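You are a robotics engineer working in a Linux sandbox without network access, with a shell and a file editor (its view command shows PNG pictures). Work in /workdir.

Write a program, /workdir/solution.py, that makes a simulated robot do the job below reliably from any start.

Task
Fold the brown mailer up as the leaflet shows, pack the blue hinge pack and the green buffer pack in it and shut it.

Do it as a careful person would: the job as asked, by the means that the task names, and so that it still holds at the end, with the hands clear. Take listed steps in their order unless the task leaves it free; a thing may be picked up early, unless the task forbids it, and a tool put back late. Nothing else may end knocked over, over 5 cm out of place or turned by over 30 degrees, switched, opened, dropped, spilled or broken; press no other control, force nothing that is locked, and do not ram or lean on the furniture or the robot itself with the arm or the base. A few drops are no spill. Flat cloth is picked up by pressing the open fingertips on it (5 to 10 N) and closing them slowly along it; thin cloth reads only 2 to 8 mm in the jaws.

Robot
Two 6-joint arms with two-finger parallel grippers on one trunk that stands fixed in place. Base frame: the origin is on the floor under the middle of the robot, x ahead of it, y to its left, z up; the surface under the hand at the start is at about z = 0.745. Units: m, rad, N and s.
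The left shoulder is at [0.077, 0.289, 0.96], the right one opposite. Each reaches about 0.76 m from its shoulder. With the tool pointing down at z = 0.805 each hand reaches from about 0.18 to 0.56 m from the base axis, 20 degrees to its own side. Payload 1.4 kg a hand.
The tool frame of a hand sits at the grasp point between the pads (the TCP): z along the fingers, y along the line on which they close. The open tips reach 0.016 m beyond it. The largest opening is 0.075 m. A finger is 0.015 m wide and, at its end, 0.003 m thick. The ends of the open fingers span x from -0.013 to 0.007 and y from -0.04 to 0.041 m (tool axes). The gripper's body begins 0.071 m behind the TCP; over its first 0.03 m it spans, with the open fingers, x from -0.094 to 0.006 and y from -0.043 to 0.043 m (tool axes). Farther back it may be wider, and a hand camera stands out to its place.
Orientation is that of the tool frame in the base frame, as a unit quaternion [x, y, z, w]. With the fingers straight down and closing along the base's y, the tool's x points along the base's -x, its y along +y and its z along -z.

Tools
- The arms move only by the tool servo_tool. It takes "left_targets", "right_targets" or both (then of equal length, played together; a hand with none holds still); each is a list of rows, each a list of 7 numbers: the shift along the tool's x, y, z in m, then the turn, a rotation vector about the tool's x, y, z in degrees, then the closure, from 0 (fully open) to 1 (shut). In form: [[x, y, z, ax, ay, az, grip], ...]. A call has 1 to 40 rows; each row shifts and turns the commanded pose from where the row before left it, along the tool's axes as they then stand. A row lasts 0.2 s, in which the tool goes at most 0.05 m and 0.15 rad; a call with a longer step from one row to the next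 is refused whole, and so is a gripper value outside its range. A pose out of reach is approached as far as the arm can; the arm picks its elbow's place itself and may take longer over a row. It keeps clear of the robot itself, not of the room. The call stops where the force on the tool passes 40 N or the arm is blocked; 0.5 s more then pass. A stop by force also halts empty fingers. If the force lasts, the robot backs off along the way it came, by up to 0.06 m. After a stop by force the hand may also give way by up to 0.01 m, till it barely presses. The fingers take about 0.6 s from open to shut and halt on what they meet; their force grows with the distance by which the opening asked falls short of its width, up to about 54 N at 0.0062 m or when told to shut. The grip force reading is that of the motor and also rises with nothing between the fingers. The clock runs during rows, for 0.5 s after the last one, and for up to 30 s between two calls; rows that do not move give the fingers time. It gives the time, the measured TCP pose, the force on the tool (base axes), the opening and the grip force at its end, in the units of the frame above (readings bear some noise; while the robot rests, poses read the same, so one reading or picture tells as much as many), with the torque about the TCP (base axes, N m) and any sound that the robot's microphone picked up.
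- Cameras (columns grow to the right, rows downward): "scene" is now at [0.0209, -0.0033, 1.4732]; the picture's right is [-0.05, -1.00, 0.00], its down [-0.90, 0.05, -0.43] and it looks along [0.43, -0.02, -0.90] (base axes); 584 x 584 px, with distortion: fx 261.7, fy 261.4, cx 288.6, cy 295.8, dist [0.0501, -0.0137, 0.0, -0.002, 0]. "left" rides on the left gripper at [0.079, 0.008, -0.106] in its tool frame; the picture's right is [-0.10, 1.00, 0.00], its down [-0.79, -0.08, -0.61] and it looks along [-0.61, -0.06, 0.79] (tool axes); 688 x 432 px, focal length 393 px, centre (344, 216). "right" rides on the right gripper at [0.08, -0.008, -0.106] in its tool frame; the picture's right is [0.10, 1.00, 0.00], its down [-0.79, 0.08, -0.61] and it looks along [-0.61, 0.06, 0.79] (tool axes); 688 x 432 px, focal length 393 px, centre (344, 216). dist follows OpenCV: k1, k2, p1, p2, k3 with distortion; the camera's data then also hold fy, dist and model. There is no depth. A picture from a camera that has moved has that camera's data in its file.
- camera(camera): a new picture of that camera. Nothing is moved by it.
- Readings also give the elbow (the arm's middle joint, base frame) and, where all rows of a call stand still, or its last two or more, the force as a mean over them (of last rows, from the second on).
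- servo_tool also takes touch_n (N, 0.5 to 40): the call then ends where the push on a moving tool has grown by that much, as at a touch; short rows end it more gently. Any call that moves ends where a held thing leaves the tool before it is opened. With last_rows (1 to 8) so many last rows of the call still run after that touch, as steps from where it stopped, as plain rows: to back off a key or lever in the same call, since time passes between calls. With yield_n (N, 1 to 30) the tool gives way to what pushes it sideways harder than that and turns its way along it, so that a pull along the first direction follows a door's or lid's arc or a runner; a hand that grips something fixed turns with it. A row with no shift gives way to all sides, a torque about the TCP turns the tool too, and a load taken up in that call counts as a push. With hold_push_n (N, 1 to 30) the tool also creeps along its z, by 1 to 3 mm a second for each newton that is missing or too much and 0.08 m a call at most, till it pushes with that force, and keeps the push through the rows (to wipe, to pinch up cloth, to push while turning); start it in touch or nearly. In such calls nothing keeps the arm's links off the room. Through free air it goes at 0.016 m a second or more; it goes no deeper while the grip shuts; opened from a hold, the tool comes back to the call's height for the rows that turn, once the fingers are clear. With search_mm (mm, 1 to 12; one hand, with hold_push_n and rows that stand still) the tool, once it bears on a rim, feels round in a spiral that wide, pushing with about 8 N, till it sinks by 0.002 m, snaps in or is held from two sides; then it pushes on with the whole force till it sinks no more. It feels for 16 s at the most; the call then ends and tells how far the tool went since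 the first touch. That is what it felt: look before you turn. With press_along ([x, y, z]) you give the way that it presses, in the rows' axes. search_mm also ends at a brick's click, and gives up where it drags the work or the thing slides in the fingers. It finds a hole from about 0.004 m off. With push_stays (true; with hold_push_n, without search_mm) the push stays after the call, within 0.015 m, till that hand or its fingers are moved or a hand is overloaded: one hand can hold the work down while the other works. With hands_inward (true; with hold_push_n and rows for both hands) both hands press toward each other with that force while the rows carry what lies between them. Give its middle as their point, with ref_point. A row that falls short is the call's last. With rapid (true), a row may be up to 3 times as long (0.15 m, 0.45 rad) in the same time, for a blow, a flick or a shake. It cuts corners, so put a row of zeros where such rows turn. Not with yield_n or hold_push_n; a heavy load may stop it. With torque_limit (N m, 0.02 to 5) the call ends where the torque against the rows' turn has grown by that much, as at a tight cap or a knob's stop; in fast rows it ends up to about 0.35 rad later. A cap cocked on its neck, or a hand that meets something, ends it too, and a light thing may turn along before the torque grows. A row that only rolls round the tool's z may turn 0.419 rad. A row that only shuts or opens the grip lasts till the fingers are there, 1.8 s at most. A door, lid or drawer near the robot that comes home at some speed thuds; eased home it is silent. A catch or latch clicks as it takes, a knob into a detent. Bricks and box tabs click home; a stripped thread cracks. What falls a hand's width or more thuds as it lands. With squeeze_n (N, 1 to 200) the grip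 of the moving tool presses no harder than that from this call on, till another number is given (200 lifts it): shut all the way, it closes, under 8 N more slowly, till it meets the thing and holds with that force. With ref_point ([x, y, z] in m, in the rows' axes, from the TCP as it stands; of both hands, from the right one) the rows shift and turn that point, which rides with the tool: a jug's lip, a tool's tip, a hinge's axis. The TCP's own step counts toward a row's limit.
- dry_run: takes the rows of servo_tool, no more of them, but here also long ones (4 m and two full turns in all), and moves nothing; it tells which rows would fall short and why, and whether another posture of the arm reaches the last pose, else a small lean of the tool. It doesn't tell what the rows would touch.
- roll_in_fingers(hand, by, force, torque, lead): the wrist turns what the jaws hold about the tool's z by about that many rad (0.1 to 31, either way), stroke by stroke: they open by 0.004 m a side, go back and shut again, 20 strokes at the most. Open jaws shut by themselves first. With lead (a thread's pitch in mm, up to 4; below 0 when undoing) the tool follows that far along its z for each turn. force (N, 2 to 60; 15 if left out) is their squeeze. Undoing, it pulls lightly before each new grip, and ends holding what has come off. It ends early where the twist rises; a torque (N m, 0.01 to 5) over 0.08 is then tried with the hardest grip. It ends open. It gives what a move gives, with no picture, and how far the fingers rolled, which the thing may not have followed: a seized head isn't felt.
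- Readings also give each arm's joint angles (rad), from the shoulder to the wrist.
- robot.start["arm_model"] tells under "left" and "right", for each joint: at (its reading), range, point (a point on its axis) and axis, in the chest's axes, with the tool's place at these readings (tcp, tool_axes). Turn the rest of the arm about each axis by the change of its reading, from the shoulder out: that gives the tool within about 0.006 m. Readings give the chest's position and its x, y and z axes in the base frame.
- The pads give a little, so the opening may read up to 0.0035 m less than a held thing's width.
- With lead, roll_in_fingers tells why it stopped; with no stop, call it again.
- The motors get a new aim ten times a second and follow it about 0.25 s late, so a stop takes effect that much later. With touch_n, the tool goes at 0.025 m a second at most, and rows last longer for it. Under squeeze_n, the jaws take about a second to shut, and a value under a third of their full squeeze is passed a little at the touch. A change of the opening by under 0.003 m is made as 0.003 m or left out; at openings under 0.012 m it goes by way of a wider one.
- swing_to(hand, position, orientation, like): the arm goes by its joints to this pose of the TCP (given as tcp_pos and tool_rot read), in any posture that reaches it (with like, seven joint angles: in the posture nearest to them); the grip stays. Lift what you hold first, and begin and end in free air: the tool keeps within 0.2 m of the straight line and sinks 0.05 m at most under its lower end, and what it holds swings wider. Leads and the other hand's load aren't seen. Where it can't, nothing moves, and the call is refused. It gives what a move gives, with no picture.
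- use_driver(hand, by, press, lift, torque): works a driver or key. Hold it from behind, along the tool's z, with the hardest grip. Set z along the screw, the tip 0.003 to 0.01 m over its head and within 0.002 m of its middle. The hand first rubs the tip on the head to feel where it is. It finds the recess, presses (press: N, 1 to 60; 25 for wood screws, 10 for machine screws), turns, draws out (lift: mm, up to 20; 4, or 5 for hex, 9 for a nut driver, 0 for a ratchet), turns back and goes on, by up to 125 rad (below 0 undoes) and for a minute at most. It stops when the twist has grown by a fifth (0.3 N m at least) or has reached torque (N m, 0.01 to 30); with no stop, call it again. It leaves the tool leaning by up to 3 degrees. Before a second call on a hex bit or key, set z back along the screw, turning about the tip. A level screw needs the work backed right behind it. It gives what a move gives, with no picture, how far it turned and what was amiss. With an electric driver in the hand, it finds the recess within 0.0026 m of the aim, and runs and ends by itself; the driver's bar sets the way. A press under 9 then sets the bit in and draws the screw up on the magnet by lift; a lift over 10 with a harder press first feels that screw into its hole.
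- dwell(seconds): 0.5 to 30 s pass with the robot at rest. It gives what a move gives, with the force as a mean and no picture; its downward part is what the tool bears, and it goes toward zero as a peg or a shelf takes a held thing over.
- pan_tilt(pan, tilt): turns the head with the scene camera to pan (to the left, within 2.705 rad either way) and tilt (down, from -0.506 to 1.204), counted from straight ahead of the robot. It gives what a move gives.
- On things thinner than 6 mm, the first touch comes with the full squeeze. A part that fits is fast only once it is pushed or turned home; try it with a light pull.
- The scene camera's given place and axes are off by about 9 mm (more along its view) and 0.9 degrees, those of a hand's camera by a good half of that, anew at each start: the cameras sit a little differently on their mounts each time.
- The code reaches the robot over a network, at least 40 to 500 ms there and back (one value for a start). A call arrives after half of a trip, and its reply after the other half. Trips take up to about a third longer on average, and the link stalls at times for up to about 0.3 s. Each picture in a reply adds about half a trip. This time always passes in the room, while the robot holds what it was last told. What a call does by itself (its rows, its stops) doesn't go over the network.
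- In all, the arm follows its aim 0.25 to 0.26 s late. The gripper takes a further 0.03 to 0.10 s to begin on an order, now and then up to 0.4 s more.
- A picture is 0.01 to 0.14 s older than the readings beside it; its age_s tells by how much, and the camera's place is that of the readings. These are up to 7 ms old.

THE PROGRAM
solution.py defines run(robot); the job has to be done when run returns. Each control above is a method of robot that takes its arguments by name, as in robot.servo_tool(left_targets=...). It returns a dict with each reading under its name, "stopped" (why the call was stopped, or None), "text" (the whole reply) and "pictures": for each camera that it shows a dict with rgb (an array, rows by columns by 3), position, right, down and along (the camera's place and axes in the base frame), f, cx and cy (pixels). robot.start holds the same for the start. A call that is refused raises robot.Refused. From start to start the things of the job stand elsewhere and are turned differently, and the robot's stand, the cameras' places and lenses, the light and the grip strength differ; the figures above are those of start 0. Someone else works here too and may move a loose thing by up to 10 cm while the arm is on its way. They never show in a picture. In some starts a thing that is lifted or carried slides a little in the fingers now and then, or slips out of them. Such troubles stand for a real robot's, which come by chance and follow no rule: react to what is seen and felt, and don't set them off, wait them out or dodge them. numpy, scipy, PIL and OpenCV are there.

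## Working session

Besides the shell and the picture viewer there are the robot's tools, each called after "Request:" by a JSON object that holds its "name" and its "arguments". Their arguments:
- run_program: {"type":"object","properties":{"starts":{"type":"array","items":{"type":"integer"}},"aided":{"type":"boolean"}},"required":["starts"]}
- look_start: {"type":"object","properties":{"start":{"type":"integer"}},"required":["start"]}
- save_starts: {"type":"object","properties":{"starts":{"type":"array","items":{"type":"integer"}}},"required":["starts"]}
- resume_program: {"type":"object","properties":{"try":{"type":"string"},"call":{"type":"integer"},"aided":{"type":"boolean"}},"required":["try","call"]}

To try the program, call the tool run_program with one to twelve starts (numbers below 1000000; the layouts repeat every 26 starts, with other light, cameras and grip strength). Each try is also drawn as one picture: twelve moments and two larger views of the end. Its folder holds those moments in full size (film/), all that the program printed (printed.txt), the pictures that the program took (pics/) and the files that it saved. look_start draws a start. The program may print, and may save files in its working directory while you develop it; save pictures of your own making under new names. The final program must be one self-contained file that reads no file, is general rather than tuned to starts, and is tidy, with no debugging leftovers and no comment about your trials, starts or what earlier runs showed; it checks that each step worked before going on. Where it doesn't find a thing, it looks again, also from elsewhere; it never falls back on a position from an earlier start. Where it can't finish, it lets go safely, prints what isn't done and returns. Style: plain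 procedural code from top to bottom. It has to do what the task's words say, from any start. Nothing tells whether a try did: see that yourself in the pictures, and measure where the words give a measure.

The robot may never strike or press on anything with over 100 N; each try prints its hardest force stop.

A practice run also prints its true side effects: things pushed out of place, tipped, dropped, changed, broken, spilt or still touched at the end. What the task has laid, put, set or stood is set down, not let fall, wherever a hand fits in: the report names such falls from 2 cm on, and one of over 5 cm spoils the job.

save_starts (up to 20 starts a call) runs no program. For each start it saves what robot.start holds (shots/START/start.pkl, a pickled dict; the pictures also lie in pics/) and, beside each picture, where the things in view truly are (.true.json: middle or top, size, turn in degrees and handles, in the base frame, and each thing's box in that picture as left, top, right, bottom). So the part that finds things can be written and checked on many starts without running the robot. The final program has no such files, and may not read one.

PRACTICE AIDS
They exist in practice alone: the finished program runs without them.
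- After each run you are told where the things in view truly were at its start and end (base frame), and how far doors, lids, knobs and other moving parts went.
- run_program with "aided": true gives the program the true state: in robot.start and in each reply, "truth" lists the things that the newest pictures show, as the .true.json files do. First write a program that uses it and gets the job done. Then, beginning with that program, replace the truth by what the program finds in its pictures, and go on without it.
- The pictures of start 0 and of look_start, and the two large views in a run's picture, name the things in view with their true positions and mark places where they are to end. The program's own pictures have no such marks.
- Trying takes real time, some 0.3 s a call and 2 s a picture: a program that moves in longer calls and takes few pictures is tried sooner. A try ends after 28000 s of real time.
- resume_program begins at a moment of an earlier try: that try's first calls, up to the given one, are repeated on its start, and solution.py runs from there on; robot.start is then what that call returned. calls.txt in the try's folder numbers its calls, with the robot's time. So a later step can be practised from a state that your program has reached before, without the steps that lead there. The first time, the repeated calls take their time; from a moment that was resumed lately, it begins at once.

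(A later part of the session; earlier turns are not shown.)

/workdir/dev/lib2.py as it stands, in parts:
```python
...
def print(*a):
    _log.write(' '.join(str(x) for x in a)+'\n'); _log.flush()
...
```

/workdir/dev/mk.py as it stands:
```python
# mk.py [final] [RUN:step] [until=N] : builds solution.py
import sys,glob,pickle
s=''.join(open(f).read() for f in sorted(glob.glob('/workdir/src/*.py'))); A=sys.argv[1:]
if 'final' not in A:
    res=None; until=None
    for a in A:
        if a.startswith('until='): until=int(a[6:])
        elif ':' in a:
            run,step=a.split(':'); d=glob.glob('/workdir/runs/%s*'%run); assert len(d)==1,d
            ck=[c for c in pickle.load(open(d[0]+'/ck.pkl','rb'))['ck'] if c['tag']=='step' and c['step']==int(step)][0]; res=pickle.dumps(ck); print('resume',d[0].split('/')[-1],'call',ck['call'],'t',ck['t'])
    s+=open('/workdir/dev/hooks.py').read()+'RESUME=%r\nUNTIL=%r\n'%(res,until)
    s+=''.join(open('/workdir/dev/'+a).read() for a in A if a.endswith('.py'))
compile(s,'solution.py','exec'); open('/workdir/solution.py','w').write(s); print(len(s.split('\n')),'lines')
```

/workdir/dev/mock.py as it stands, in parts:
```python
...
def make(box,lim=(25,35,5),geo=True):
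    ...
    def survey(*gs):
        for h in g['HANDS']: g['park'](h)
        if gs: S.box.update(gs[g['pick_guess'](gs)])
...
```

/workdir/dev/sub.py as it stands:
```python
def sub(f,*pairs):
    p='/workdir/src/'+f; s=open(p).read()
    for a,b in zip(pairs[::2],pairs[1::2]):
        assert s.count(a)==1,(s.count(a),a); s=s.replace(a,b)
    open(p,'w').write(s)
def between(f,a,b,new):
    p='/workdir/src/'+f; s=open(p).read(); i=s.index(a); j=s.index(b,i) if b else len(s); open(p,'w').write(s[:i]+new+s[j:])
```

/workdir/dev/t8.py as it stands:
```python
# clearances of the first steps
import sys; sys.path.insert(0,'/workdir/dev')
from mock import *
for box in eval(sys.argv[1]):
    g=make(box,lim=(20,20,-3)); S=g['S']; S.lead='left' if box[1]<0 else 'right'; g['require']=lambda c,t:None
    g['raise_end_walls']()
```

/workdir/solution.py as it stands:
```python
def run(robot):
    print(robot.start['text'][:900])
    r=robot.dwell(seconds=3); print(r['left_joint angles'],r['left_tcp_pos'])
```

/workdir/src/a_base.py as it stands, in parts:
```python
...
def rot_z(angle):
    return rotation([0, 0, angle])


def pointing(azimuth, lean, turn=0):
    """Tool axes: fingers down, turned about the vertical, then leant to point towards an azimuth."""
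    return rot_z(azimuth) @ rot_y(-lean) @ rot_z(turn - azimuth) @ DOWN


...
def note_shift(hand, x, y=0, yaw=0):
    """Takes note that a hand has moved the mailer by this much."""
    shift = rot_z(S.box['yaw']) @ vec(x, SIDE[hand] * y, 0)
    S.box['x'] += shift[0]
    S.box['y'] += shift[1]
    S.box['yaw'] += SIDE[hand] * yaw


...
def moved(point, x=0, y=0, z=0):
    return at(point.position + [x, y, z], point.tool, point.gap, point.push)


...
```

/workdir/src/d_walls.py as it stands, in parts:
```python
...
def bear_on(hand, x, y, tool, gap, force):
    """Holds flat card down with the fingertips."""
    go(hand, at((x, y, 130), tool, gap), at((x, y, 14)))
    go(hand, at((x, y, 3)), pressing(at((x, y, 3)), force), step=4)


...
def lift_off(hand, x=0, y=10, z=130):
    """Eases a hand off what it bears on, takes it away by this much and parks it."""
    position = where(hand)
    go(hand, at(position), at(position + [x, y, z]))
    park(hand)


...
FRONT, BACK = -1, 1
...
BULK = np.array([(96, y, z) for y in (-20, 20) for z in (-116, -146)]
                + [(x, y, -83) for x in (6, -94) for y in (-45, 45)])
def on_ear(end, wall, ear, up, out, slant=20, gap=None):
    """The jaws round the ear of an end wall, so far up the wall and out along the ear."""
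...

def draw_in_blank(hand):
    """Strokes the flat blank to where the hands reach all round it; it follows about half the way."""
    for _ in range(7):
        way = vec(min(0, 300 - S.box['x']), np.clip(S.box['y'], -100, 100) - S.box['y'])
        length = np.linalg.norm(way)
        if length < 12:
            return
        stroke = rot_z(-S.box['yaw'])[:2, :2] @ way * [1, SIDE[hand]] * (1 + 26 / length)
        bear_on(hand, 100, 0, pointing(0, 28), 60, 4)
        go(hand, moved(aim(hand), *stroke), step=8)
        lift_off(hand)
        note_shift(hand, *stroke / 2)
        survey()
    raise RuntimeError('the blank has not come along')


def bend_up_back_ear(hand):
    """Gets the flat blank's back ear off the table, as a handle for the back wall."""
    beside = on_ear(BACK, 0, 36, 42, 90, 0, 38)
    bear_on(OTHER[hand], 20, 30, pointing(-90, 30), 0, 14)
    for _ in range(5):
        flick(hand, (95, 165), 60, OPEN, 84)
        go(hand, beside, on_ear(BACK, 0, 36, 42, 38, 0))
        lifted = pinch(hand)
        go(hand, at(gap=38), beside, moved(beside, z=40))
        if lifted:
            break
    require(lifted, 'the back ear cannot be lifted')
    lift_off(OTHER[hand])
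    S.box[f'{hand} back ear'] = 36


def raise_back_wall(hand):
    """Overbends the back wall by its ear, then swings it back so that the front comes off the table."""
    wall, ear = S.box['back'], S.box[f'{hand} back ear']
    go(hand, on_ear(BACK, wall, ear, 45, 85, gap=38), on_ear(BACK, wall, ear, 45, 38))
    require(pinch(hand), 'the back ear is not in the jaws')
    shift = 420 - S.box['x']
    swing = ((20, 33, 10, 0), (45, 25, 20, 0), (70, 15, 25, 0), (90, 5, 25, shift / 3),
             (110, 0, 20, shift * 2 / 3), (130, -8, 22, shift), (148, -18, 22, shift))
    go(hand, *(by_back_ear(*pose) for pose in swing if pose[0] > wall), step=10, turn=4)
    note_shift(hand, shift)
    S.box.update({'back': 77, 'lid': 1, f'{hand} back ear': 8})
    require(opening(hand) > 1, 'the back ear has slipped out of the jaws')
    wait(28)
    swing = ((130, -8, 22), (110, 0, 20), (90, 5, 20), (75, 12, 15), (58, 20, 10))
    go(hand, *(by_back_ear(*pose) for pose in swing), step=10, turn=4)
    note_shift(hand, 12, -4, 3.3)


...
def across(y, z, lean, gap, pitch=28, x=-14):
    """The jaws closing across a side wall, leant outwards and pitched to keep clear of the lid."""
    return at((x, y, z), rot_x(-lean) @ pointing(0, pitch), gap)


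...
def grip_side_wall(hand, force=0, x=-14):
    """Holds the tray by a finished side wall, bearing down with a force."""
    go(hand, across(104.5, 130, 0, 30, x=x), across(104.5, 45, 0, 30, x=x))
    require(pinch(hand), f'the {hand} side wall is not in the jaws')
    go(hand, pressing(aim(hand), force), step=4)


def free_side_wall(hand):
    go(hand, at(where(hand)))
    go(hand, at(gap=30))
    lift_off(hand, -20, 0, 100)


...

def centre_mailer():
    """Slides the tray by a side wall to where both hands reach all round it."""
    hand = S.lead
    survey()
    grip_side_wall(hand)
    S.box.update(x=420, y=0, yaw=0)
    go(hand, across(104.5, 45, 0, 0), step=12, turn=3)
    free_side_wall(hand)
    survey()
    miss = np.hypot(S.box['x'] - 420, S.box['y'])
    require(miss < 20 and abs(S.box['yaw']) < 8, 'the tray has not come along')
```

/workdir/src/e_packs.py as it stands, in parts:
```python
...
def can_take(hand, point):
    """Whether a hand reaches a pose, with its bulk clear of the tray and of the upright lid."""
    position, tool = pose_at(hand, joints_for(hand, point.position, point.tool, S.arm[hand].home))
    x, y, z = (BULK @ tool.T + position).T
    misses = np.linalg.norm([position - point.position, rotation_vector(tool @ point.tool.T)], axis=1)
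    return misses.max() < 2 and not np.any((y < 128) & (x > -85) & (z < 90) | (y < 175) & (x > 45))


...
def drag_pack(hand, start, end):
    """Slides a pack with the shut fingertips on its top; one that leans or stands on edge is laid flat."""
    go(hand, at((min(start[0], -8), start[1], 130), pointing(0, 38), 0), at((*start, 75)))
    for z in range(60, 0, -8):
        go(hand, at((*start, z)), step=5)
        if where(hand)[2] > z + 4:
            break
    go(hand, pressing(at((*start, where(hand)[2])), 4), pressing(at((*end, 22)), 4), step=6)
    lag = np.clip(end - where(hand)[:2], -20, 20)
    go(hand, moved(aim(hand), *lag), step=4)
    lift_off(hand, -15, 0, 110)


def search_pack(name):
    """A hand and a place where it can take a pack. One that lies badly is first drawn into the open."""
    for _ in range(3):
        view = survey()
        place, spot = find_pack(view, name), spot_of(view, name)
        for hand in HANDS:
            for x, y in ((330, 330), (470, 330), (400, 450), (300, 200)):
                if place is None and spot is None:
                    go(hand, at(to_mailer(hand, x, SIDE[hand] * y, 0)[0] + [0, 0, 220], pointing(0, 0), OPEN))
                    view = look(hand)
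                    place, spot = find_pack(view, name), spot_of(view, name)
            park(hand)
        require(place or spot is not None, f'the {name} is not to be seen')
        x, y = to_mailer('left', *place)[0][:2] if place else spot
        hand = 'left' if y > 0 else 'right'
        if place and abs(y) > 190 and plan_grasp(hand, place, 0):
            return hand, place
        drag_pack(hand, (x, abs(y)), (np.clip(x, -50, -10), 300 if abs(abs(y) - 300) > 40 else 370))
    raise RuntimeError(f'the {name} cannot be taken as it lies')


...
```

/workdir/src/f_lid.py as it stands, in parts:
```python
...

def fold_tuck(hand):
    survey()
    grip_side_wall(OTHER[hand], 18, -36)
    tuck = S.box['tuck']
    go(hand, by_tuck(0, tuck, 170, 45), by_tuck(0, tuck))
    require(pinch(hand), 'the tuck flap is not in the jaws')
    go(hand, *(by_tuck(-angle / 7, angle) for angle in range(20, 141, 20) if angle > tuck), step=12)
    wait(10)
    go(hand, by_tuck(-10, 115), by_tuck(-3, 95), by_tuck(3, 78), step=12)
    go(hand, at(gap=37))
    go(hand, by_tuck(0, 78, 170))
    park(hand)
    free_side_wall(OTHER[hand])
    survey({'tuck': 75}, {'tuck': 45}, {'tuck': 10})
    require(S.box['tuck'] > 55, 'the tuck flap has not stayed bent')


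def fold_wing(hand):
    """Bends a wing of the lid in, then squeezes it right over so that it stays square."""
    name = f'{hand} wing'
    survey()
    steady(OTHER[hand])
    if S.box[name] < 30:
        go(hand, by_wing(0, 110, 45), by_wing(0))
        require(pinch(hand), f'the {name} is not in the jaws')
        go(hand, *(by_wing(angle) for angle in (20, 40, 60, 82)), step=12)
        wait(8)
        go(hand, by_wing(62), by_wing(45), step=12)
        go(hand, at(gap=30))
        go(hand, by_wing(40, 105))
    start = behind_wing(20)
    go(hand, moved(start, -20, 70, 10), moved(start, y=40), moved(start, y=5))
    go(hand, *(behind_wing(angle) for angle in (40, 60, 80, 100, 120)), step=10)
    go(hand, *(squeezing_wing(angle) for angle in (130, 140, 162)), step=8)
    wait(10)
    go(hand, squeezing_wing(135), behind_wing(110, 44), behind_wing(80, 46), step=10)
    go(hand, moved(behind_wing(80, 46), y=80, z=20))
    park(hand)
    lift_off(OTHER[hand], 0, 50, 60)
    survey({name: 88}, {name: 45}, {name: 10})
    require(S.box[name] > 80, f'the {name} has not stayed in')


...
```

```bash
cd /workdir; cp -r src src_077; python3 - <<'EOF'
import sys; sys.path.insert(0,'dev')
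from sub import *
s=open('src/d_walls.py').read()
a=s.index('def draw_in_blank'); b=s.index('def bend_up_back_ear')
s=s[:a]+'''def draw_in_blank(hand):
    """Strokes the flat blank to where the hands reach all round it; it follows about half the way.

    A stroke beside the blank's middle also turns it, here a little towards the other hand.
    """
    for _ in range(7):
        way = vec(min(0, 300 - S.box['x']), np.clip(S.box['y'], -100, 100) - S.box['y'])
        length = np.linalg.norm(way)
        if length < 12:
            return
        x, y = rot_z(-S.box['yaw'])[:2, :2] @ way * [1, SIDE[hand]] / length
        aside = np.clip(350 * (-2 - SIDE[hand] * S.box['yaw']) / length, -40, 40)
        stroke = vec(x, y) * (length + 26)
        bear_on(hand, 90 + aside * y, -aside * x, pointing(0, 28), 0, 4)
        go(hand, moved(aim(hand), *stroke), step=8)
        lift_off(hand)
        note_shift(hand, *stroke / 2)
        survey()
    raise RuntimeError('the blank has not come along')


'''+s[b:]
a=s.index('def centre_mailer')
s=s[:a]+'''def centre_mailer():
    """Sees to it that the tray stands where both hands reach all round it; returns a view of it."""
    for _ in range(3):
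        view = survey()
        if np.hypot(S.box['x'] - 420, S.box['y']) < 15 and abs(S.box['yaw']) < 6:
            return view
        grip_side_wall(S.lead, x=-36)
        S.box.update(x=420, y=0, yaw=0)
        go(S.lead, across(104.5, 45, 0, 0, x=-36), step=12, turn=3)
        free_side_wall(S.lead)
    raise RuntimeError('the tray has not come along')
'''
open('src/d_walls.py','w').write(s)
sub('d_walls.py',"on_ear(BACK, wall, ear, 45, 85, gap=38)","on_ear(BACK, wall, ear, 45, 85, 0, 38)")
sub('e_packs.py','''    go(hand, at((min(start[0], -8), start[1], 130), pointing(0, 38), 0), at((*start, 75)))
''','''    way = ((min(start[0], -8), max(start[1], 200), 130), (*start, 75), (*start, 15))

    def merit(tool):
        clear = S.box['x'] + start[0] + (BULK @ tool[0]).min() > TRUNK
        return clear, sum(can_take(hand, at(position, tool)) for position in way)

    tool = max((pointing(0, 38), pointing(-45, 42, -10), pointing(-90, 20), pointing(-90, 45)), key=merit)
    go(hand, at(way[0], tool, 0), at(way[1]))
''',"        view = survey()\n        place, spot","        view = centre_mailer()\n        place, spot")
sub('f_lid.py',"def fold_tuck(hand):\n    survey()","def fold_tuck(hand):\n    centre_mailer()","    name = f'{hand} wing'\n    survey()","    name = f'{hand} wing'\n    centre_mailer()")
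EOF
cat > dev/t9.py <<'EOF'
# which drag posture is chosen, and its clearances
import sys; sys.path.insert(0,'/workdir/dev')
from mock import *
g=make((420,0,0),lim=(15,20,3)); S=g['S']
for st in ((160,185),(81,225),(20,170),(-150,250),(-200,300),(100,420),(170,330),(-100,480),(120,150)):
    g['park']('left'); go=g['go']; first=[]
    def go3(h,*w,**k):
        if not first: first.append(w[0].tool)
        go(h,*w,**k)
    g['go']=go3; g['drag_pack']('left',st,(np.clip(st[0],-50,-10),300)); g['go']=go
    print(st,first[0][:,2].round(2))
EOF
python3 dev/t9.py; python3 dev/t8.py "[(425,-6),(425,15),(375,125),(425,114),(375,-75)]"
```

```text
(160, 185) [ 0.5 -0.5 -0.7]
(81, 225) [ 0.6  0.  -0.8]
(20, 170) [ 0.  -0.7 -0.7]
(420, 0, 0) go3 2 left [-150.  250.   75.] plate 0 hands 350 table 107 ik 0 0
(420, 0, 0) go3 2 left [-150.  250.   60.] plate 0 hands 350 table 92 ik 0 0
(420, 0, 0) go3 2 left [-150.  250.   52.] plate 0 hands 350 table 84 ik 0 0
(420, 0, 0) go3 2 left [-150.  250.   44.] plate 0 hands 351 table 76 ik 0 0
(420, 0, 0) go3 2 left [-150.  250.   36.] plate 0 hands 351 table 68 ik 0 0
(420, 0, 0) go3 2 left [-150.  250.   28.] plate 0 hands 350 table 62 ik 0 1
(420, 0, 0) go3 2 left [-150.  250.   20.] plate 0 hands 348 table 56 ik 0 1
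(420, 0, 0) go3 2 left [-150.  250.   12.] plate 0 hands 347 table 49 ik 0 1
(420, 0, 0) go3 2 left [-150.  250.    4.] plate 0 hands 347 table 42 ik 0 1
(420, 0, 0) go3 2 left [-50. 300.  22.] plate 0 hands 347 table 42 ik 0 0
(-150, 250) [ 0.6  0.  -0.8]
(420, 0, 0) go3 2 left [-200.  300.   75.] plate 0 hands 451 table 101 ik 0 0
(420, 0, 0) go3 2 left [-200.  300.   60.] plate 0 hands 455 table 86 ik 0 0
(420, 0, 0) go3 2 left [-200.  300.   52.] plate 0 hands 457 table 78 ik 0 0
(420, 0, 0) go3 2 left [-200.  300.   44.] plate 0 hands 459 table 70 ik 0 0
(420, 0, 0) go3 2 left [-200.  300.   36.] plate 0 hands 460 table 62 ik 0 0
(420, 0, 0) go3 2 left [-200.  300.   28.] plate 0 hands 462 table 54 ik 0 0
(420, 0, 0) go3 2 left [-200.  300.   20.] plate 0 hands 464 table 46 ik 0 0
(420, 0, 0) go3 2 left [-200.  300.   12.] plate 0 hands 466 table 38 ik 0 0
(420, 0, 0) go3 2 left [-200.  300.    4.] plate 0 hands 468 table 30 ik 0 0
(420, 0, 0) go3 2 left [-50. 300.  22.] plate 0 hands 451 table 30 ik 0 0
(-200, 300) [ 0.5 -0.5 -0.7]
(100, 420) [ 0.6  0.  -0.8]
(170, 330) [ 0.6  0.  -0.8]
(-100, 480) [ 0.  -0.3 -0.9]
(120, 150) [ 0.  -0.7 -0.7]
(425, -6) raise_back_wall 8 left [143. 141.  35.] plate 146 hands 498 table 19 ik 0 5
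(425, -6) raise_front_wall 6 right [-135.  -30.   38.] plate 12 hands 179 table 68 ik 0 0
(425, -6) raise_front_wall 7 right [-90. -30.  34.] plate 16 hands 146 table 64 ik 0 0
(425, 15) raise_back_wall 8 right [143. 141.  35.] plate 146 hands 489 table 19 ik 0 4
(425, 15) raise_front_wall 6 left [-135.  -30.   38.] plate 12 hands 183 table 68 ik 0 0
(425, 15) raise_front_wall 7 left [-90. -30.  34.] plate 16 hands 146 table 64 ik 0 0
(375, 125) raise_front_wall 6 left [-135.  -30.   38.] plate 12 hands 185 table 68 ik 0 0
(375, 125) raise_front_wall 7 left [-90. -30.  34.] plate 16 hands 146 table 64 ik 0 0
(425, 114) raise_front_wall 6 left [-135.  -30.   38.] plate 12 hands 185 table 68 ik 0 0
(425, 114) raise_front_wall 7 left [-90. -30.  34.] plate 16 hands 146 table 64 ik 0 0
(375, -75) raise_front_wall 6 right [-135.  -30.   38.] plate 12 hands 185 table 68 ik 0 0
(375, -75) raise_front_wall 7 right [-90. -30.  34.] plate 16 hands 146 table 64 ik 0 0
```

```bash
cd /workdir; python3 - <<'EOF'
import sys; sys.path.insert(0,'dev')
from sub import *
sub('e_packs.py','''        clear = S.box['x'] + start[0] + (BULK @ tool[0]).min() > TRUNK
        return clear, sum(can_take(hand, at(position, tool)) for position in way)

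    tool = max((pointing(0, 38), pointing(-45, 42, -10), pointing(-90, 20), pointing(-90, 45)), key=merit)
''','''        nearest = S.box['x'] + start[0] + (BULK @ tool[0]).min()
        return min(nearest, TRUNK), sum(can_take(hand, at(position, tool)) for position in way)

    attitudes = ((0, 38), (-45, 42, -10), (-90, 20), (-90, 45), (-90, 20, -90))
    tool = max((pointing(*attitude) for attitude in attitudes), key=merit)
''')
EOF
python3 dev/t9.py; awk 'length>110' src/*.py; python3 dev/mk.py
```

```text
(160, 185) [ 0.5 -0.5 -0.7]
(81, 225) [ 0.6  0.  -0.8]
(20, 170) [ 0.  -0.7 -0.7]
(-150, 250) [ 0.  -0.3 -0.9]
(420, 0, 0) go3 2 left [-200.  300.   44.] plate 15 hands 405 table 120 ik 0 0
(420, 0, 0) go3 2 left [-200.  300.   36.] plate 15 hands 407 table 112 ik 0 0
(420, 0, 0) go3 2 left [-200.  300.   28.] plate 15 hands 409 table 104 ik 0 0
(420, 0, 0) go3 2 left [-200.  300.   20.] plate 15 hands 412 table 96 ik 0 0
(420, 0, 0) go3 2 left [-200.  300.   12.] plate 15 hands 414 table 88 ik 0 0
(420, 0, 0) go3 2 left [-200.  300.    4.] plate 15 hands 417 table 80 ik 0 0
(420, 0, 0) go3 2 left [-50. 300.  22.] plate 15 hands 402 table 80 ik 0 0
(-200, 300) [ 0.  -0.3 -0.9]
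(100, 420) [ 0.6  0.  -0.8]
(170, 330) [ 0.6  0.  -0.8]
(-100, 480) [ 0.  -0.3 -0.9]
(120, 150) [ 0.  -0.7 -0.7]
1700 lines
```

Request:
{"name": "run_program", "arguments": {"starts": [79,98,95,91,102,86,88,89,93,94,96,97], "aided": true}}

```text
start 79: the program ran to its end; ended at 840 s after 293 calls; force stops 0; side effects: none; picture: runs/081_start79/film.png
truly, at the start (base frame, m): brown mailer middle [0.425, -0.025, 0.746], turned -90.0 degrees; blue hinge pack middle [0.486, 0.331, 0.755], turned 13.0 degrees; brown mailer inside top [0.429, -0.025, 0.748], turned -90.0 degrees; green buffer pack middle [0.475, -0.371, 0.754], turned -74.0 degrees; brown mailer left front ear middle [0.326, 0.11, 0.746], turned to -0.0 degrees (shut 90.0, open 0.0); brown mailer right front ear middle [0.326, -0.16, 0.746], turned to -0.0 degrees (shut 90.0, open 0.0); brown mailer left outer wall middle [0.425, 0.117, 0.746], turned to 0.0 degrees (shut 90.0, open 0.0); brown mailer left wall top middle [0.425, 0.155, 0.746], turned to 0.0 degrees (shut 90.0, open 0.0); brown mailer front wall middle [0.325, -0.025, 0.746], turned to 0.0 degrees (shut 90.0, open 0.0); brown mailer right outer wall middle [0.425, -0.167, 0.746], turned to 0.0 degrees (shut 90.0, open 0.0); brown mailer left inner wall middle [0.425, 0.192, 0.746], turned to 0.0 degrees (shut 90.0, open 0.0); brown mailer right wall top middle [0.425, -0.205, 0.746], turned to 0.0 degrees (shut 90.0, open 0.0); brown mailer right inner wall middle [0.425, -0.242, 0.746], turned to 0.0 degrees (shut 90.0, open 0.0); brown mailer left back ear middle [0.524, 0.11, 0.746], turned to 0.0 degrees (shut 90.0, open 0.0); brown mailer right back ear middle [0.524, -0.16, 0.746], turned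 to 0.0 degrees (shut 90.0, open 0.0); brown mailer back wall middle [0.526, -0.025, 0.746], turned to -0.0 degrees (shut 90.0, open 0.0)
truly, at the end (base frame, m): brown mailer middle [0.422, -0.019, 0.746], turned -94.0 degrees; blue hinge pack middle [0.486, 0.331, 0.755], turned 13.0 degrees; brown mailer inside top [0.426, -0.02, 0.748], turned -94.0 degrees; green buffer pack middle [0.475, -0.371, 0.754], turned -74.0 degrees; brown mailer right lid wing middle [0.481, -0.147, 0.881], turned to 0.0 degrees (shut 90.0, open 0.0); brown mailer left lid wing middle [0.499, 0.098, 0.881], turned to -0.2 degrees (shut 90.0, open 0.0); brown mailer right wall top middle [0.414, -0.124, 0.815], turned to 89.8 degrees (shut 90.0, open 0.0); brown mailer left wall top middle [0.43, 0.086, 0.815], turned to 86.4 degrees (shut 90.0, open 0.0); brown mailer left front ear middle [0.393, 0.088, 0.78], turned to 89.6 degrees (shut 90.0, open 0.0); brown mailer right outer wall middle [0.414, -0.127, 0.781], turned to 89.6 degrees (shut 90.0, open 0.0); brown mailer left outer wall middle [0.43, 0.089, 0.781], turned to 89.6 degrees (shut 90.0, open 0.0); brown mailer right inner wall middle [0.414, -0.12, 0.781], turned to 89.6 degrees (shut 90.0, open 0.0); brown mailer left inner wall middle [0.429, 0.082, 0.781], turned to 93.0 degrees (shut 90.0, open 0.0); brown mailer right back ear middle [0.451, -0.127, 0.78], turned to 89.6 degrees (shut 90.0, open 0.0); brown mailer left back ear middle [0.467, 0.083, 0.78], turned to 89.6 degrees (shut 90.0, open 0.0); brown mailer front wall middle [0.355, -0.014, 0.78], turned to 89.2 degrees (shut 90.0, open 0.0)
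truly, parts that move: brown mailer left front ear turns from 90 (shut) to 0 (open) degrees: -0 at the start, -2.9 to 122.9 on the way, 89.6 at the end; brown mailer right front ear turns from 90 (shut) to 0 (open) degrees: -0 at the start, -2.9 to 152.1 on the way, 89.6 at the end; brown mailer left outer wall turns from 90 (shut) to 0 (open) degrees: 0 at the start, 0 to 95.1 on the way, 89.6 at the end; brown mailer left wall top turns from 90 (shut) to 0 (open) degrees: 0 at the start, -0.2 to 88.7 on the way, 86.4 at the end; brown mailer front wall turns from 90 (shut) to 0 (open) degrees: 0 at the start, -0.1 to 136.7 on the way, 89.2 at the end; brown mailer right outer wall turns from 90 (shut) to 0 (open) degrees: 0 at the start, 0 to 90.4 on the way, 89.6 at the end; brown mailer left inner wall turns from 90 (shut) to 0 (open) degrees: 0 at the start, 0 to 109.9 on the way, 93 at the end; brown mailer right wall top turns from 90 (shut) to 0 (open) degrees: 0 at the start, 0 to 94 on the way, 89.8 at the end
6, 0.6],
        [0.7, 0.6, 0.6],
        [0.7, 0.7, 0.6],
        ...,
        [0.7, 0.7, 0.7],
        [0.8, 0.7, 0.7],
        [0.8, 0.8, 0.7]],

       [[0.7, 0.6, 0.6],
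        [0.7, 0.7, 0.6],
        [0.8, 0.7, 0.6],
        ...,
        [0.7, 0.7, 0.7],
        [0.8, 0.8, 0.7],
        [0.8, 0.8, 0.8]],

       [[0.8, 0.7, 0.6],
        [0.8, 0.7, 0.6],
        [0.8, 0.7, 0.6],
        ...,
        [0.7, 0.7, 0.7],
        [0.9, 0.8, 0.8],
        [0.9, 0.9, 0.8]],

       ...,

       [[0.6, 0.6, 0.5],
        [0.6, 0.6, 0.5],
        [0.6, 0.6, 0.5],
        ...,
        [0.8, 0.8, 0.7],
        [0.8, 0.8, 0.7],
        [0.8, 0.8, 0.7]],

       [[0.6, 0.6, 0.5],
        [0.6, 0.6, 0.5],
        [0.6, 0.6, 0.5],
        ...,
        [0.8, 0.8, 0.7],
        [0.8, 0.8, 0.7],
        [0.8, 0.8, 0.7]],

       [[0.6, 0.6, 0.5],
        [0.6, 0.6, 0.5],
        [0.6, 0.6, 0.5],
        ...,
        [0.9, 0.8, 0.7],
        [0.8, 0.8, 0.7],
        [0.8, 0.8, 0.7]]], shape=(584, 584, 3), dtype=float32), light=array([[0.6, 0.6, 0.7, ..., 0.7, 0.7, 0.8],
       [0.6, 0.7, 0.7, ..., 0.7, 0.8, 0.8],
       [0.7, 0.7, 0.7, ..., 0.7, 0.8, 0.9],
       ...,
       [0.5, 0.5, 0.6, ..., 0.8, 0.8, 0.8],
       [0.5, 0.6, 0.6, ..., 0.8, 0.8, 0.8],
       [0.6, 0.6, 0.6, ..., 0.8, 0.8, 0.8]], shape=(584, 584), dtype=float32), warm=array([[0.1, 0.2, 0.2, ..., 0.1, 0.1, 0.1],
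       [0.2, 0.2, 0.2, ..., 0.1, 0.1, 0.1],
       [0.2, 0.2, 0.2, ..., 0.1, 0.1, 0.1],
       ...,
       [0.1, 0.1, 0.1, ..., 0.1, 0.1, 0.1],
       [0.1, 0.1, 0.1, ..., 0.1, 0.1, 0.1],
       [0.1, 0.1, 0.1, ..., 0.1, 0.1, 0.1]], shape=(584, 584), dtype=float32), position=array([  24.4,   -7.8, 1462.8]), axes=array([[-0. , -0.9,  0.5],
       [-1. , -0. , -0. ],
       [ 0. , -0.5, -0.9]]), lens=array([[231. ,   0. , 288.6],
       [  0. , 230.8, 295.8],
       [  0. ,   0. ,   1. ]]), distortion=array([ 0.1, -0. ,  0. , -0. ,  0. ]), clutter=array([[ True,  True,  True, ..., False, False, False],
       [ True,  True,  True, ..., False, False, False],
       [ True,  True,  True, ..., False, False, False],
       ...,
       [False, False, False, ..., False, False, False],
       [False, False, False, ..., False, False, False],
       [False, False, False, ..., False, False, False]], shape=(584, 584))): centring the tray, packing the blue hinge pack, packing the green buffer pack, folding the tuck flap, folding in the left wing, folding in the right wing, tipping the lid, shutting the lid

start 98: the program ran to its end; ended at 831 s after 276 calls; force stops 0; side effects: none; picture: runs/081_start98/film.png
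truly, at the start (base frame, m): brown mailer middle [0.425, -0.025, 0.746], turned -90.0 degrees; blue hinge pack middle [0.471, 0.326, 0.755], turned -110.0 degrees; brown mailer inside top [0.429, -0.025, 0.748], turned -90.0 degrees; green buffer pack middle [0.493, -0.383, 0.754], turned -87.0 degrees; brown mailer right front ear middle [0.326, -0.16, 0.746], turned to -0.0 degrees (shut 90.0, open 0.0); brown mailer right outer wall middle [0.425, -0.167, 0.746], turned to 0.0 degrees (shut 90.0, open 0.0); brown mailer right wall top middle [0.425, -0.205, 0.746], turned to 0.0 degrees (shut 90.0, open 0.0); brown mailer right inner wall middle [0.425, -0.242, 0.746], turned to 0.0 degrees (shut 90.0, open 0.0); brown mailer front wall middle [0.325, -0.025, 0.746], turned to 0.0 degrees (shut 90.0, open 0.0); brown mailer right back ear middle [0.524, -0.16, 0.746], turned to 0.0 degrees (shut 90.0, open 0.0); brown mailer back wall middle [0.526, -0.025, 0.746], turned to -0.0 degrees (shut 90.0, open 0.0); brown mailer right lid wing middle [0.626, -0.148, 0.746], turned to 0.0 degrees (shut 90.0, open 0.0); brown mailer left front ear middle [0.326, 0.11, 0.746], turned to -0.0 degrees (shut 90.0, open 0.0); brown mailer left outer wall middle [0.425, 0.117, 0.746], turned to 0.0 degrees (shut 90.0, open 0.0); brown mailer lid middle [0.624, -0.025, 0.746], turned to 0.0 degrees (shut 90.0, open 0.0); brown mailer left inner wall middle [0.425, 0.192, 0.746], turned to 0.0 degrees (shut 90.0, open 0.0)
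truly, at the end (base frame, m): brown mailer middle [0.406, 0.0, 0.746], turned -91.0 degrees; blue hinge pack middle [0.471, 0.326, 0.755], turned -110.0 degrees; brown mailer inside top [0.41, 0.0, 0.748], turned -91.0 degrees; green buffer pack middle [0.493, -0.383, 0.754], turned -87.0 degrees; brown mailer left lid wing middle [0.476, 0.122, 0.881], turned to 0.0 degrees (shut 90.0, open 0.0); brown mailer right lid wing middle [0.472, -0.123, 0.881], turned to 0.0 degrees (shut 90.0, open 0.0); brown mailer left wall top middle [0.408, 0.106, 0.815], turned to 87.5 degrees (shut 90.0, open 0.0); brown mailer right wall top middle [0.404, -0.105, 0.815], turned to 90.1 degrees (shut 90.0, open 0.0); brown mailer left front ear middle [0.371, 0.106, 0.78], turned to 89.6 degrees (shut 90.0, open 0.0); brown mailer left outer wall middle [0.408, 0.109, 0.781], turned to 89.6 degrees (shut 90.0, open 0.0); brown mailer right outer wall middle [0.404, -0.108, 0.781], turned to 89.6 degrees (shut 90.0, open 0.0); brown mailer left inner wall middle [0.408, 0.102, 0.781], turned to 91.9 degrees (shut 90.0, open 0.0); brown mailer right inner wall middle [0.404, -0.101, 0.781], turned to 89.3 degrees (shut 90.0, open 0.0); brown mailer left back ear middle [0.445, 0.105, 0.78], turned to 89.6 degrees (shut 90.0, open 0.0); brown mailer right back ear middle [0.441, -0.105, 0.78], turned to 89.6 degrees (shut 90.0, open 0.0); brown mailer front wall middle [0.339, 0.002, 0.78], turned to 89.3 degrees (shut 90.0, open 0.0)
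truly, parts that move: brown mailer right front ear turns from 90 (shut) to 0 (open) degrees: -0 at the start, -3.3 to 153.8 on the way, 89.6 at the end; brown mailer right outer wall turns from 90 (shut) to 0 (open) degrees: 0 at the start, 0 to 90.4 on the way, 89.6 at the end; brown mailer right wall top turns from 90 (shut) to 0 (open) degrees: 0 at the start, 0 to 96.2 on the way, 90.1 at the end; brown mailer right inner wall turns from 90 (shut) to 0 (open) degrees: 0 at the start, 0 to 106.7 on the way, 89.3 at the end; brown mailer front wall turns from 90 (shut) to 0 (open) degrees: 0 at the start, 0 to 137 on the way, 89.3 at the end; brown mailer right back ear turns from 90 (shut) to 0 (open) degrees: 0 at the start, -1 to 154.2 on the way, 89.6 at the end; brown mailer back wall turns from 90 (shut) to 0 (open) degrees: -0 at the start, -0 to 141.9 on the way, 89.3 at the end; brown mailer right lid wing turns from 90 (shut) to 0 (open) degrees: 0 at the start, 0 to 0 on the way, 0 at the end
5, 1.4],
        [1.5, 1.5, 1.4],
        [1.5, 1.5, 1.4],
        ...,
        [0.5, 0.4, 0.3],
        [0.4, 0.4, 0.3],
        [0.4, 0.4, 0.3]],

       [[1.5, 1.5, 1.4],
        [1.5, 1.5, 1.4],
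        [1.5, 1.5, 1.4],
        ...,
        [0.5, 0.4, 0.3],
        [0.4, 0.4, 0.3],
        [0.4, 0.4, 0.3]],

       [[1.5, 1.5, 1.4],
        [1.5, 1.5, 1.4],
        [1.5, 1.5, 1.4],
        ...,
        [0.5, 0.4, 0.3],
        [0.5, 0.4, 0.3],
        [0.4, 0.4, 0.3]],

       ...,

       [[0.6, 0.6, 0.5],
        [0.6, 0.6, 0.5],
        [0.6, 0.6, 0.5],
        ...,
        [0.8, 0.8, 0.7],
        [0.8, 0.8, 0.7],
        [0.8, 0.8, 0.7]],

       [[0.6, 0.6, 0.5],
        [0.6, 0.6, 0.5],
        [0.6, 0.6, 0.5],
        ...,
        [0.8, 0.8, 0.7],
        [0.8, 0.8, 0.7],
        [0.8, 0.8, 0.7]],

       [[0.6, 0.6, 0.5],
        [0.6, 0.6, 0.5],
        [0.6, 0.6, 0.5],
        ...,
        [0.8, 0.8, 0.7],
        [0.8, 0.8, 0.7],
        [0.8, 0.8, 0.7]]], shape=(584, 584, 3), dtype=float32), light=array([[1.5, 1.5, 1.5, ..., 0.4, 0.4, 0.4],
       [1.5, 1.5, 1.5, ..., 0.4, 0.4, 0.4],
       [1.5, 1.5, 1.5, ..., 0.4, 0.4, 0.4],
       ...,
       [0.6, 0.6, 0.6, ..., 0.8, 0.8, 0.8],
       [0.6, 0.6, 0.6, ..., 0.8, 0.8, 0.8],
       [0.6, 0.6, 0.6, ..., 0.8, 0.8, 0.8]], shape=(584, 584), dtype=float32), warm=array([[0.1, 0.1, 0.1, ..., 0.2, 0.2, 0.2],
       [0.1, 0.1, 0.1, ..., 0.2, 0.2, 0.1],
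       [0.1, 0.1, 0.1, ..., 0.2, 0.1, 0.1],
       ...,
       [0.1, 0.1, 0.1, ..., 0.1, 0.1, 0.1],
       [0.1, 0.1, 0.1, ..., 0.1, 0.1, 0.1],
       [0.1, 0.1, 0.1, ..., 0.1, 0.1, 0.1]], shape=(584, 584), dtype=float32), position=array([  31.3,   -7.7, 1449.5]), axes=array([[-0. , -0.9,  0.5],
       [-1. ,  0. , -0. ],
       [ 0. , -0.5, -0.9]]), lens=array([[282.6,   0. , 288.6],
       [  0. , 282.3, 295.8],
       [  0. ,   0. ,   1. ]]), distortion=array([ 0.1, -0. ,  0. , -0. ,  0. ]), clutter=array([[False, False, False, ...,  True,  True,  True],
       [False, False, False, ...,  True,  True,  True],
       [False, False, False, ...,  True,  True,  True],
       ...,
       [False, False, False, ..., False, False, False],
       [False, False, False, ..., False, False, False],
       [False, False, False, ..., False, False, False]], shape=(584, 584))): centring the tray, packing the blue hinge pack, packing the green buffer pack, folding the tuck flap, folding in the left wing, folding in the right wing, tipping the lid, shutting the lid

start 95: the program ran to its end; ended at 834 s after 286 calls; force stops 0; side effects: none; picture: runs/081_start95/film.png
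truly, at the start (base frame, m): brown mailer middle [0.425, 0.025, 0.746], turned -90.0 degrees; blue hinge pack middle [0.436, 0.375, 0.755], turned -176.0 degrees; brown mailer inside top [0.429, 0.025, 0.748], turned -90.0 degrees; green buffer pack middle [0.492, -0.32, 0.754], turned -96.0 degrees; brown mailer right front ear middle [0.326, -0.11, 0.746], turned to -0.0 degrees (shut 90.0, open 0.0); brown mailer left front ear middle [0.326, 0.16, 0.746], turned to -0.0 degrees (shut 90.0, open 0.0); brown mailer left wall top middle [0.425, 0.205, 0.746], turned to 0.0 degrees (shut 90.0, open 0.0); brown mailer left outer wall middle [0.425, 0.167, 0.746], turned to 0.0 degrees (shut 90.0, open 0.0); brown mailer left inner wall middle [0.425, 0.242, 0.746], turned to 0.0 degrees (shut 90.0, open 0.0); brown mailer right outer wall middle [0.425, -0.117, 0.746], turned to 0.0 degrees (shut 90.0, open 0.0); brown mailer right wall top middle [0.425, -0.155, 0.746], turned to 0.0 degrees (shut 90.0, open 0.0); brown mailer front wall middle [0.325, 0.025, 0.746], turned to 0.0 degrees (shut 90.0, open 0.0); brown mailer right inner wall middle [0.425, -0.192, 0.746], turned to 0.0 degrees (shut 90.0, open 0.0); brown mailer left back ear middle [0.524, 0.16, 0.746], turned to 0.0 degrees (shut 90.0, open 0.0); brown mailer right back ear middle [0.524, -0.11, 0.746], turned to 0.0 degrees (shut 90.0, open 0.0); brown mailer back wall middle [0.526, 0.025, 0.746], turned to -0.0 degrees (shut 90.0, open 0.0)
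truly, at the end (base frame, m): brown mailer middle [0.414, 0.011, 0.746], turned -88.0 degrees; blue hinge pack middle [0.436, 0.375, 0.755], turned -176.0 degrees; brown mailer inside top [0.418, 0.011, 0.748], turned -88.0 degrees; green buffer pack middle [0.492, -0.32, 0.754], turned -96.0 degrees; brown mailer left lid wing middle [0.478, 0.136, 0.881], turned to 0.0 degrees (shut 90.0, open 0.0); brown mailer right wall top middle [0.418, -0.094, 0.815], turned to 88.1 degrees (shut 90.0, open 0.0); brown mailer right lid wing middle [0.487, -0.109, 0.881], turned to 0.0 degrees (shut 90.0, open 0.0); brown mailer left wall top middle [0.41, 0.116, 0.815], turned to 89.4 degrees (shut 90.0, open 0.0); brown mailer left front ear middle [0.373, 0.115, 0.78], turned to 89.6 degrees (shut 90.0, open 0.0); brown mailer right outer wall middle [0.418, -0.098, 0.781], turned to 89.6 degrees (shut 90.0, open 0.0); brown mailer left outer wall middle [0.41, 0.119, 0.781], turned to 89.6 degrees (shut 90.0, open 0.0); brown mailer right inner wall middle [0.418, -0.09, 0.781], turned to 91.3 degrees (shut 90.0, open 0.0); brown mailer left inner wall middle [0.41, 0.112, 0.781], turned to 89.9 degrees (shut 90.0, open 0.0); brown mailer right back ear middle [0.455, -0.093, 0.78], turned to 89.6 degrees (shut 90.0, open 0.0); brown mailer left back ear middle [0.447, 0.117, 0.78], turned to 89.6 degrees (shut 90.0, open 0.0); brown mailer front wall middle [0.347, 0.009, 0.78], turned to 89.3 degrees (shut 90.0, open 0.0)
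truly, parts that move: brown mailer right front ear turns from 90 (shut) to 0 (open) degrees: -0 at the start, -3.5 to 122.4 on the way, 89.6 at the end; brown mailer left front ear turns from 90 (shut) to 0 (open) degrees: -0 at the start, -3.5 to 154.1 on the way, 89.6 at the end; brown mailer left wall top turns from 90 (shut) to 0 (open) degrees: 0 at the start, 0 to 96.1 on the way, 89.4 at the end; brown mailer left outer wall turns from 90 (shut) to 0 (open) degrees: 0 at the start, 0 to 90.4 on the way, 89.6 at the end; brown mailer left inner wall turns from 90 (shut) to 0 (open) degrees: 0 at the start, 0 to 109.4 on the way, 89.9 at the end; brown mailer right outer wall turns from 90 (shut) to 0 (open) degrees: 0 at the start, 0 to 95.1 on the way, 89.6 at the end; brown mailer right wall top turns from 90 (shut) to 0 (open) degrees: 0 at the start, -0.2 to 91.5 on the way, 88.1 at the end; brown mailer front wall turns from 90 (shut) to 0 (open) degrees: 0 at the start, 0 to 137.1 on the way, 89.3 at the end
8, 0.8],
        [0.8, 0.8, 0.8],
        [0.8, 0.8, 0.8],
        ...,
        [0.6, 0.5, 0.4],
        [0.8, 0.7, 0.5],
        [0.8, 0.7, 0.6]],

       [[0.8, 0.8, 0.8],
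        [0.8, 0.8, 0.8],
        [0.8, 0.8, 0.8],
        ...,
        [0.5, 0.4, 0.3],
        [0.6, 0.5, 0.4],
        [0.7, 0.6, 0.5]],

       [[0.8, 0.8, 0.8],
        [0.8, 0.8, 0.8],
        [0.8, 0.8, 0.8],
        ...,
        [0.4, 0.4, 0.3],
        [0.5, 0.4, 0.3],
        [0.5, 0.4, 0.3]],

       ...,

       [[0.6, 0.6, 0.5],
        [0.6, 0.6, 0.5],
        [0.6, 0.6, 0.5],
        ...,
        [0.8, 0.8, 0.8],
        [0.9, 0.9, 0.8],
        [0.9, 0.9, 0.8]],

       [[0.6, 0.6, 0.5],
        [0.6, 0.6, 0.5],
        [0.6, 0.6, 0.5],
        ...,
        [0.8, 0.8, 0.8],
        [0.9, 0.9, 0.8],
        [0.9, 0.9, 0.8]],

       [[0.6, 0.6, 0.5],
        [0.6, 0.6, 0.5],
        [0.6, 0.6, 0.5],
        ...,
        [0.8, 0.8, 0.8],
        [0.9, 0.8, 0.8],
        [0.9, 0.9, 0.8]]], shape=(584, 584, 3), dtype=float32), light=array([[0.8, 0.8, 0.8, ..., 0.5, 0.6, 0.7],
       [0.8, 0.8, 0.8, ..., 0.4, 0.5, 0.6],
       [0.8, 0.8, 0.8, ..., 0.4, 0.4, 0.4],
       ...,
       [0.6, 0.6, 0.6, ..., 0.8, 0.8, 0.9],
       [0.6, 0.6, 0.6, ..., 0.8, 0.8, 0.9],
       [0.6, 0.6, 0.6, ..., 0.8, 0.8, 0.8]], shape=(584, 584), dtype=float32), warm=array([[0. , 0. , 0. , ..., 0.2, 0.2, 0.3],
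       [0. , 0. , 0. , ..., 0.2, 0.2, 0.2],
       [0. , 0. , 0. , ..., 0.1, 0.2, 0.2],
       ...,
       [0.1, 0.1, 0.1, ..., 0.1, 0.1, 0.1],
       [0.1, 0.1, 0.1, ..., 0.1, 0.1, 0.1],
       [0.1, 0.1, 0.1, ..., 0.1, 0.1, 0.1]], shape=(584, 584), dtype=float32), position=array([  46.2,    1.1, 1454.5]), axes=array([[ 0. , -0.9,  0.5],
       [-1. , -0. ,  0. ],
       [-0. , -0.5, -0.9]]), lens=array([[252.9,   0. , 288.6],
       [  0. , 252.6, 295.8],
       [  0. ,   0. ,   1. ]]), distortion=array([ 0.1, -0. ,  0. , -0. ,  0. ]), clutter=array([[False, False, False, ...,  True,  True,  True],
       [False, False, False, ...,  True,  True,  True],
       [False, False, False, ...,  True,  True,  True],
       ...,
       [False, False, False, ..., False, False, False],
       [False, False, False, ..., False, False, False],
       [False, False, False, ..., False, False, False]], shape=(584, 584))): centring the tray, packing the blue hinge pack, packing the green buffer pack, folding the tuck flap, folding in the left wing, folding in the right wing, tipping the lid, shutting the lid

start 91: the program ran to its end; ended at 817 s after 317 calls; force stops 0; side effects: none; picture: runs/081_start91/film.png
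truly, at the start (base frame, m): brown mailer middle [0.425, 0.125, 0.746], turned -90.0 degrees; blue hinge pack middle [0.457, 0.447, 0.755], turned -93.0 degrees; brown mailer inside top [0.429, 0.125, 0.748], turned -90.0 degrees; green buffer pack middle [0.494, -0.211, 0.754], turned -84.0 degrees; brown mailer left inner wall middle [0.425, 0.342, 0.746], turned to 0.0 degrees (shut 90.0, open 0.0); brown mailer left front ear middle [0.326, 0.26, 0.746], turned to -0.0 degrees (shut 90.0, open 0.0); brown mailer left wall top middle [0.425, 0.305, 0.746], turned to 0.0 degrees (shut 90.0, open 0.0); brown mailer right inner wall middle [0.425, -0.092, 0.746], turned to 0.0 degrees (shut 90.0, open 0.0); brown mailer left outer wall middle [0.425, 0.267, 0.746], turned to 0.0 degrees (shut 90.0, open 0.0); brown mailer right wall top middle [0.425, -0.055, 0.746], turned to 0.0 degrees (shut 90.0, open 0.0); brown mailer right front ear middle [0.326, -0.01, 0.746], turned to -0.0 degrees (shut 90.0, open 0.0)
truly, at the end (base frame, m): brown mailer middle [0.401, 0.009, 0.746], turned -87.0 degrees; blue hinge pack middle [0.457, 0.447, 0.755], turned -93.0 degrees; brown mailer inside top [0.405, 0.009, 0.748], turned -87.0 degrees; green buffer pack middle [0.494, -0.211, 0.754], turned -84.0 degrees; brown mailer right lid wing middle [0.476, -0.11, 0.881], turned to -1.4 degrees (shut 90.0, open 0.0); brown mailer right wall top middle [0.407, -0.096, 0.815], turned to 87.9 degrees (shut 90.0, open 0.0); brown mailer left lid wing middle [0.463, 0.135, 0.881], turned to 0.0 degrees (shut 90.0, open 0.0); brown mailer left wall top middle [0.396, 0.114, 0.815], turned to 89.6 degrees (shut 90.0, open 0.0); brown mailer right outer wall middle [0.407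, -0.099, 0.781], turned to 89.6 degrees (shut 90.0, open 0.0); brown mailer left front ear middle [0.359, 0.112, 0.78], turned to 89.6 degrees (shut 90.0, open 0.0); brown mailer right inner wall middle [0.406, -0.092, 0.781], turned to 91.5 degrees (shut 90.0, open 0.0); brown mailer left outer wall middle [0.396, 0.117, 0.781], turned to 89.6 degrees (shut 90.0, open 0.0); brown mailer left inner wall middle [0.396, 0.11, 0.781], turned to 89.8 degrees (shut 90.0, open 0.0); brown mailer right back ear middle [0.443, -0.094, 0.78], turned to 89.6 degrees (shut 90.0, open 0.0); brown mailer left back ear middle [0.433, 0.116, 0.78], turned to 89.6 degrees (shut 90.0, open 0.0); brown mailer front wall middle [0.334, 0.006, 0.78], turned to 89.2 degrees (shut 90.0, open 0.0)
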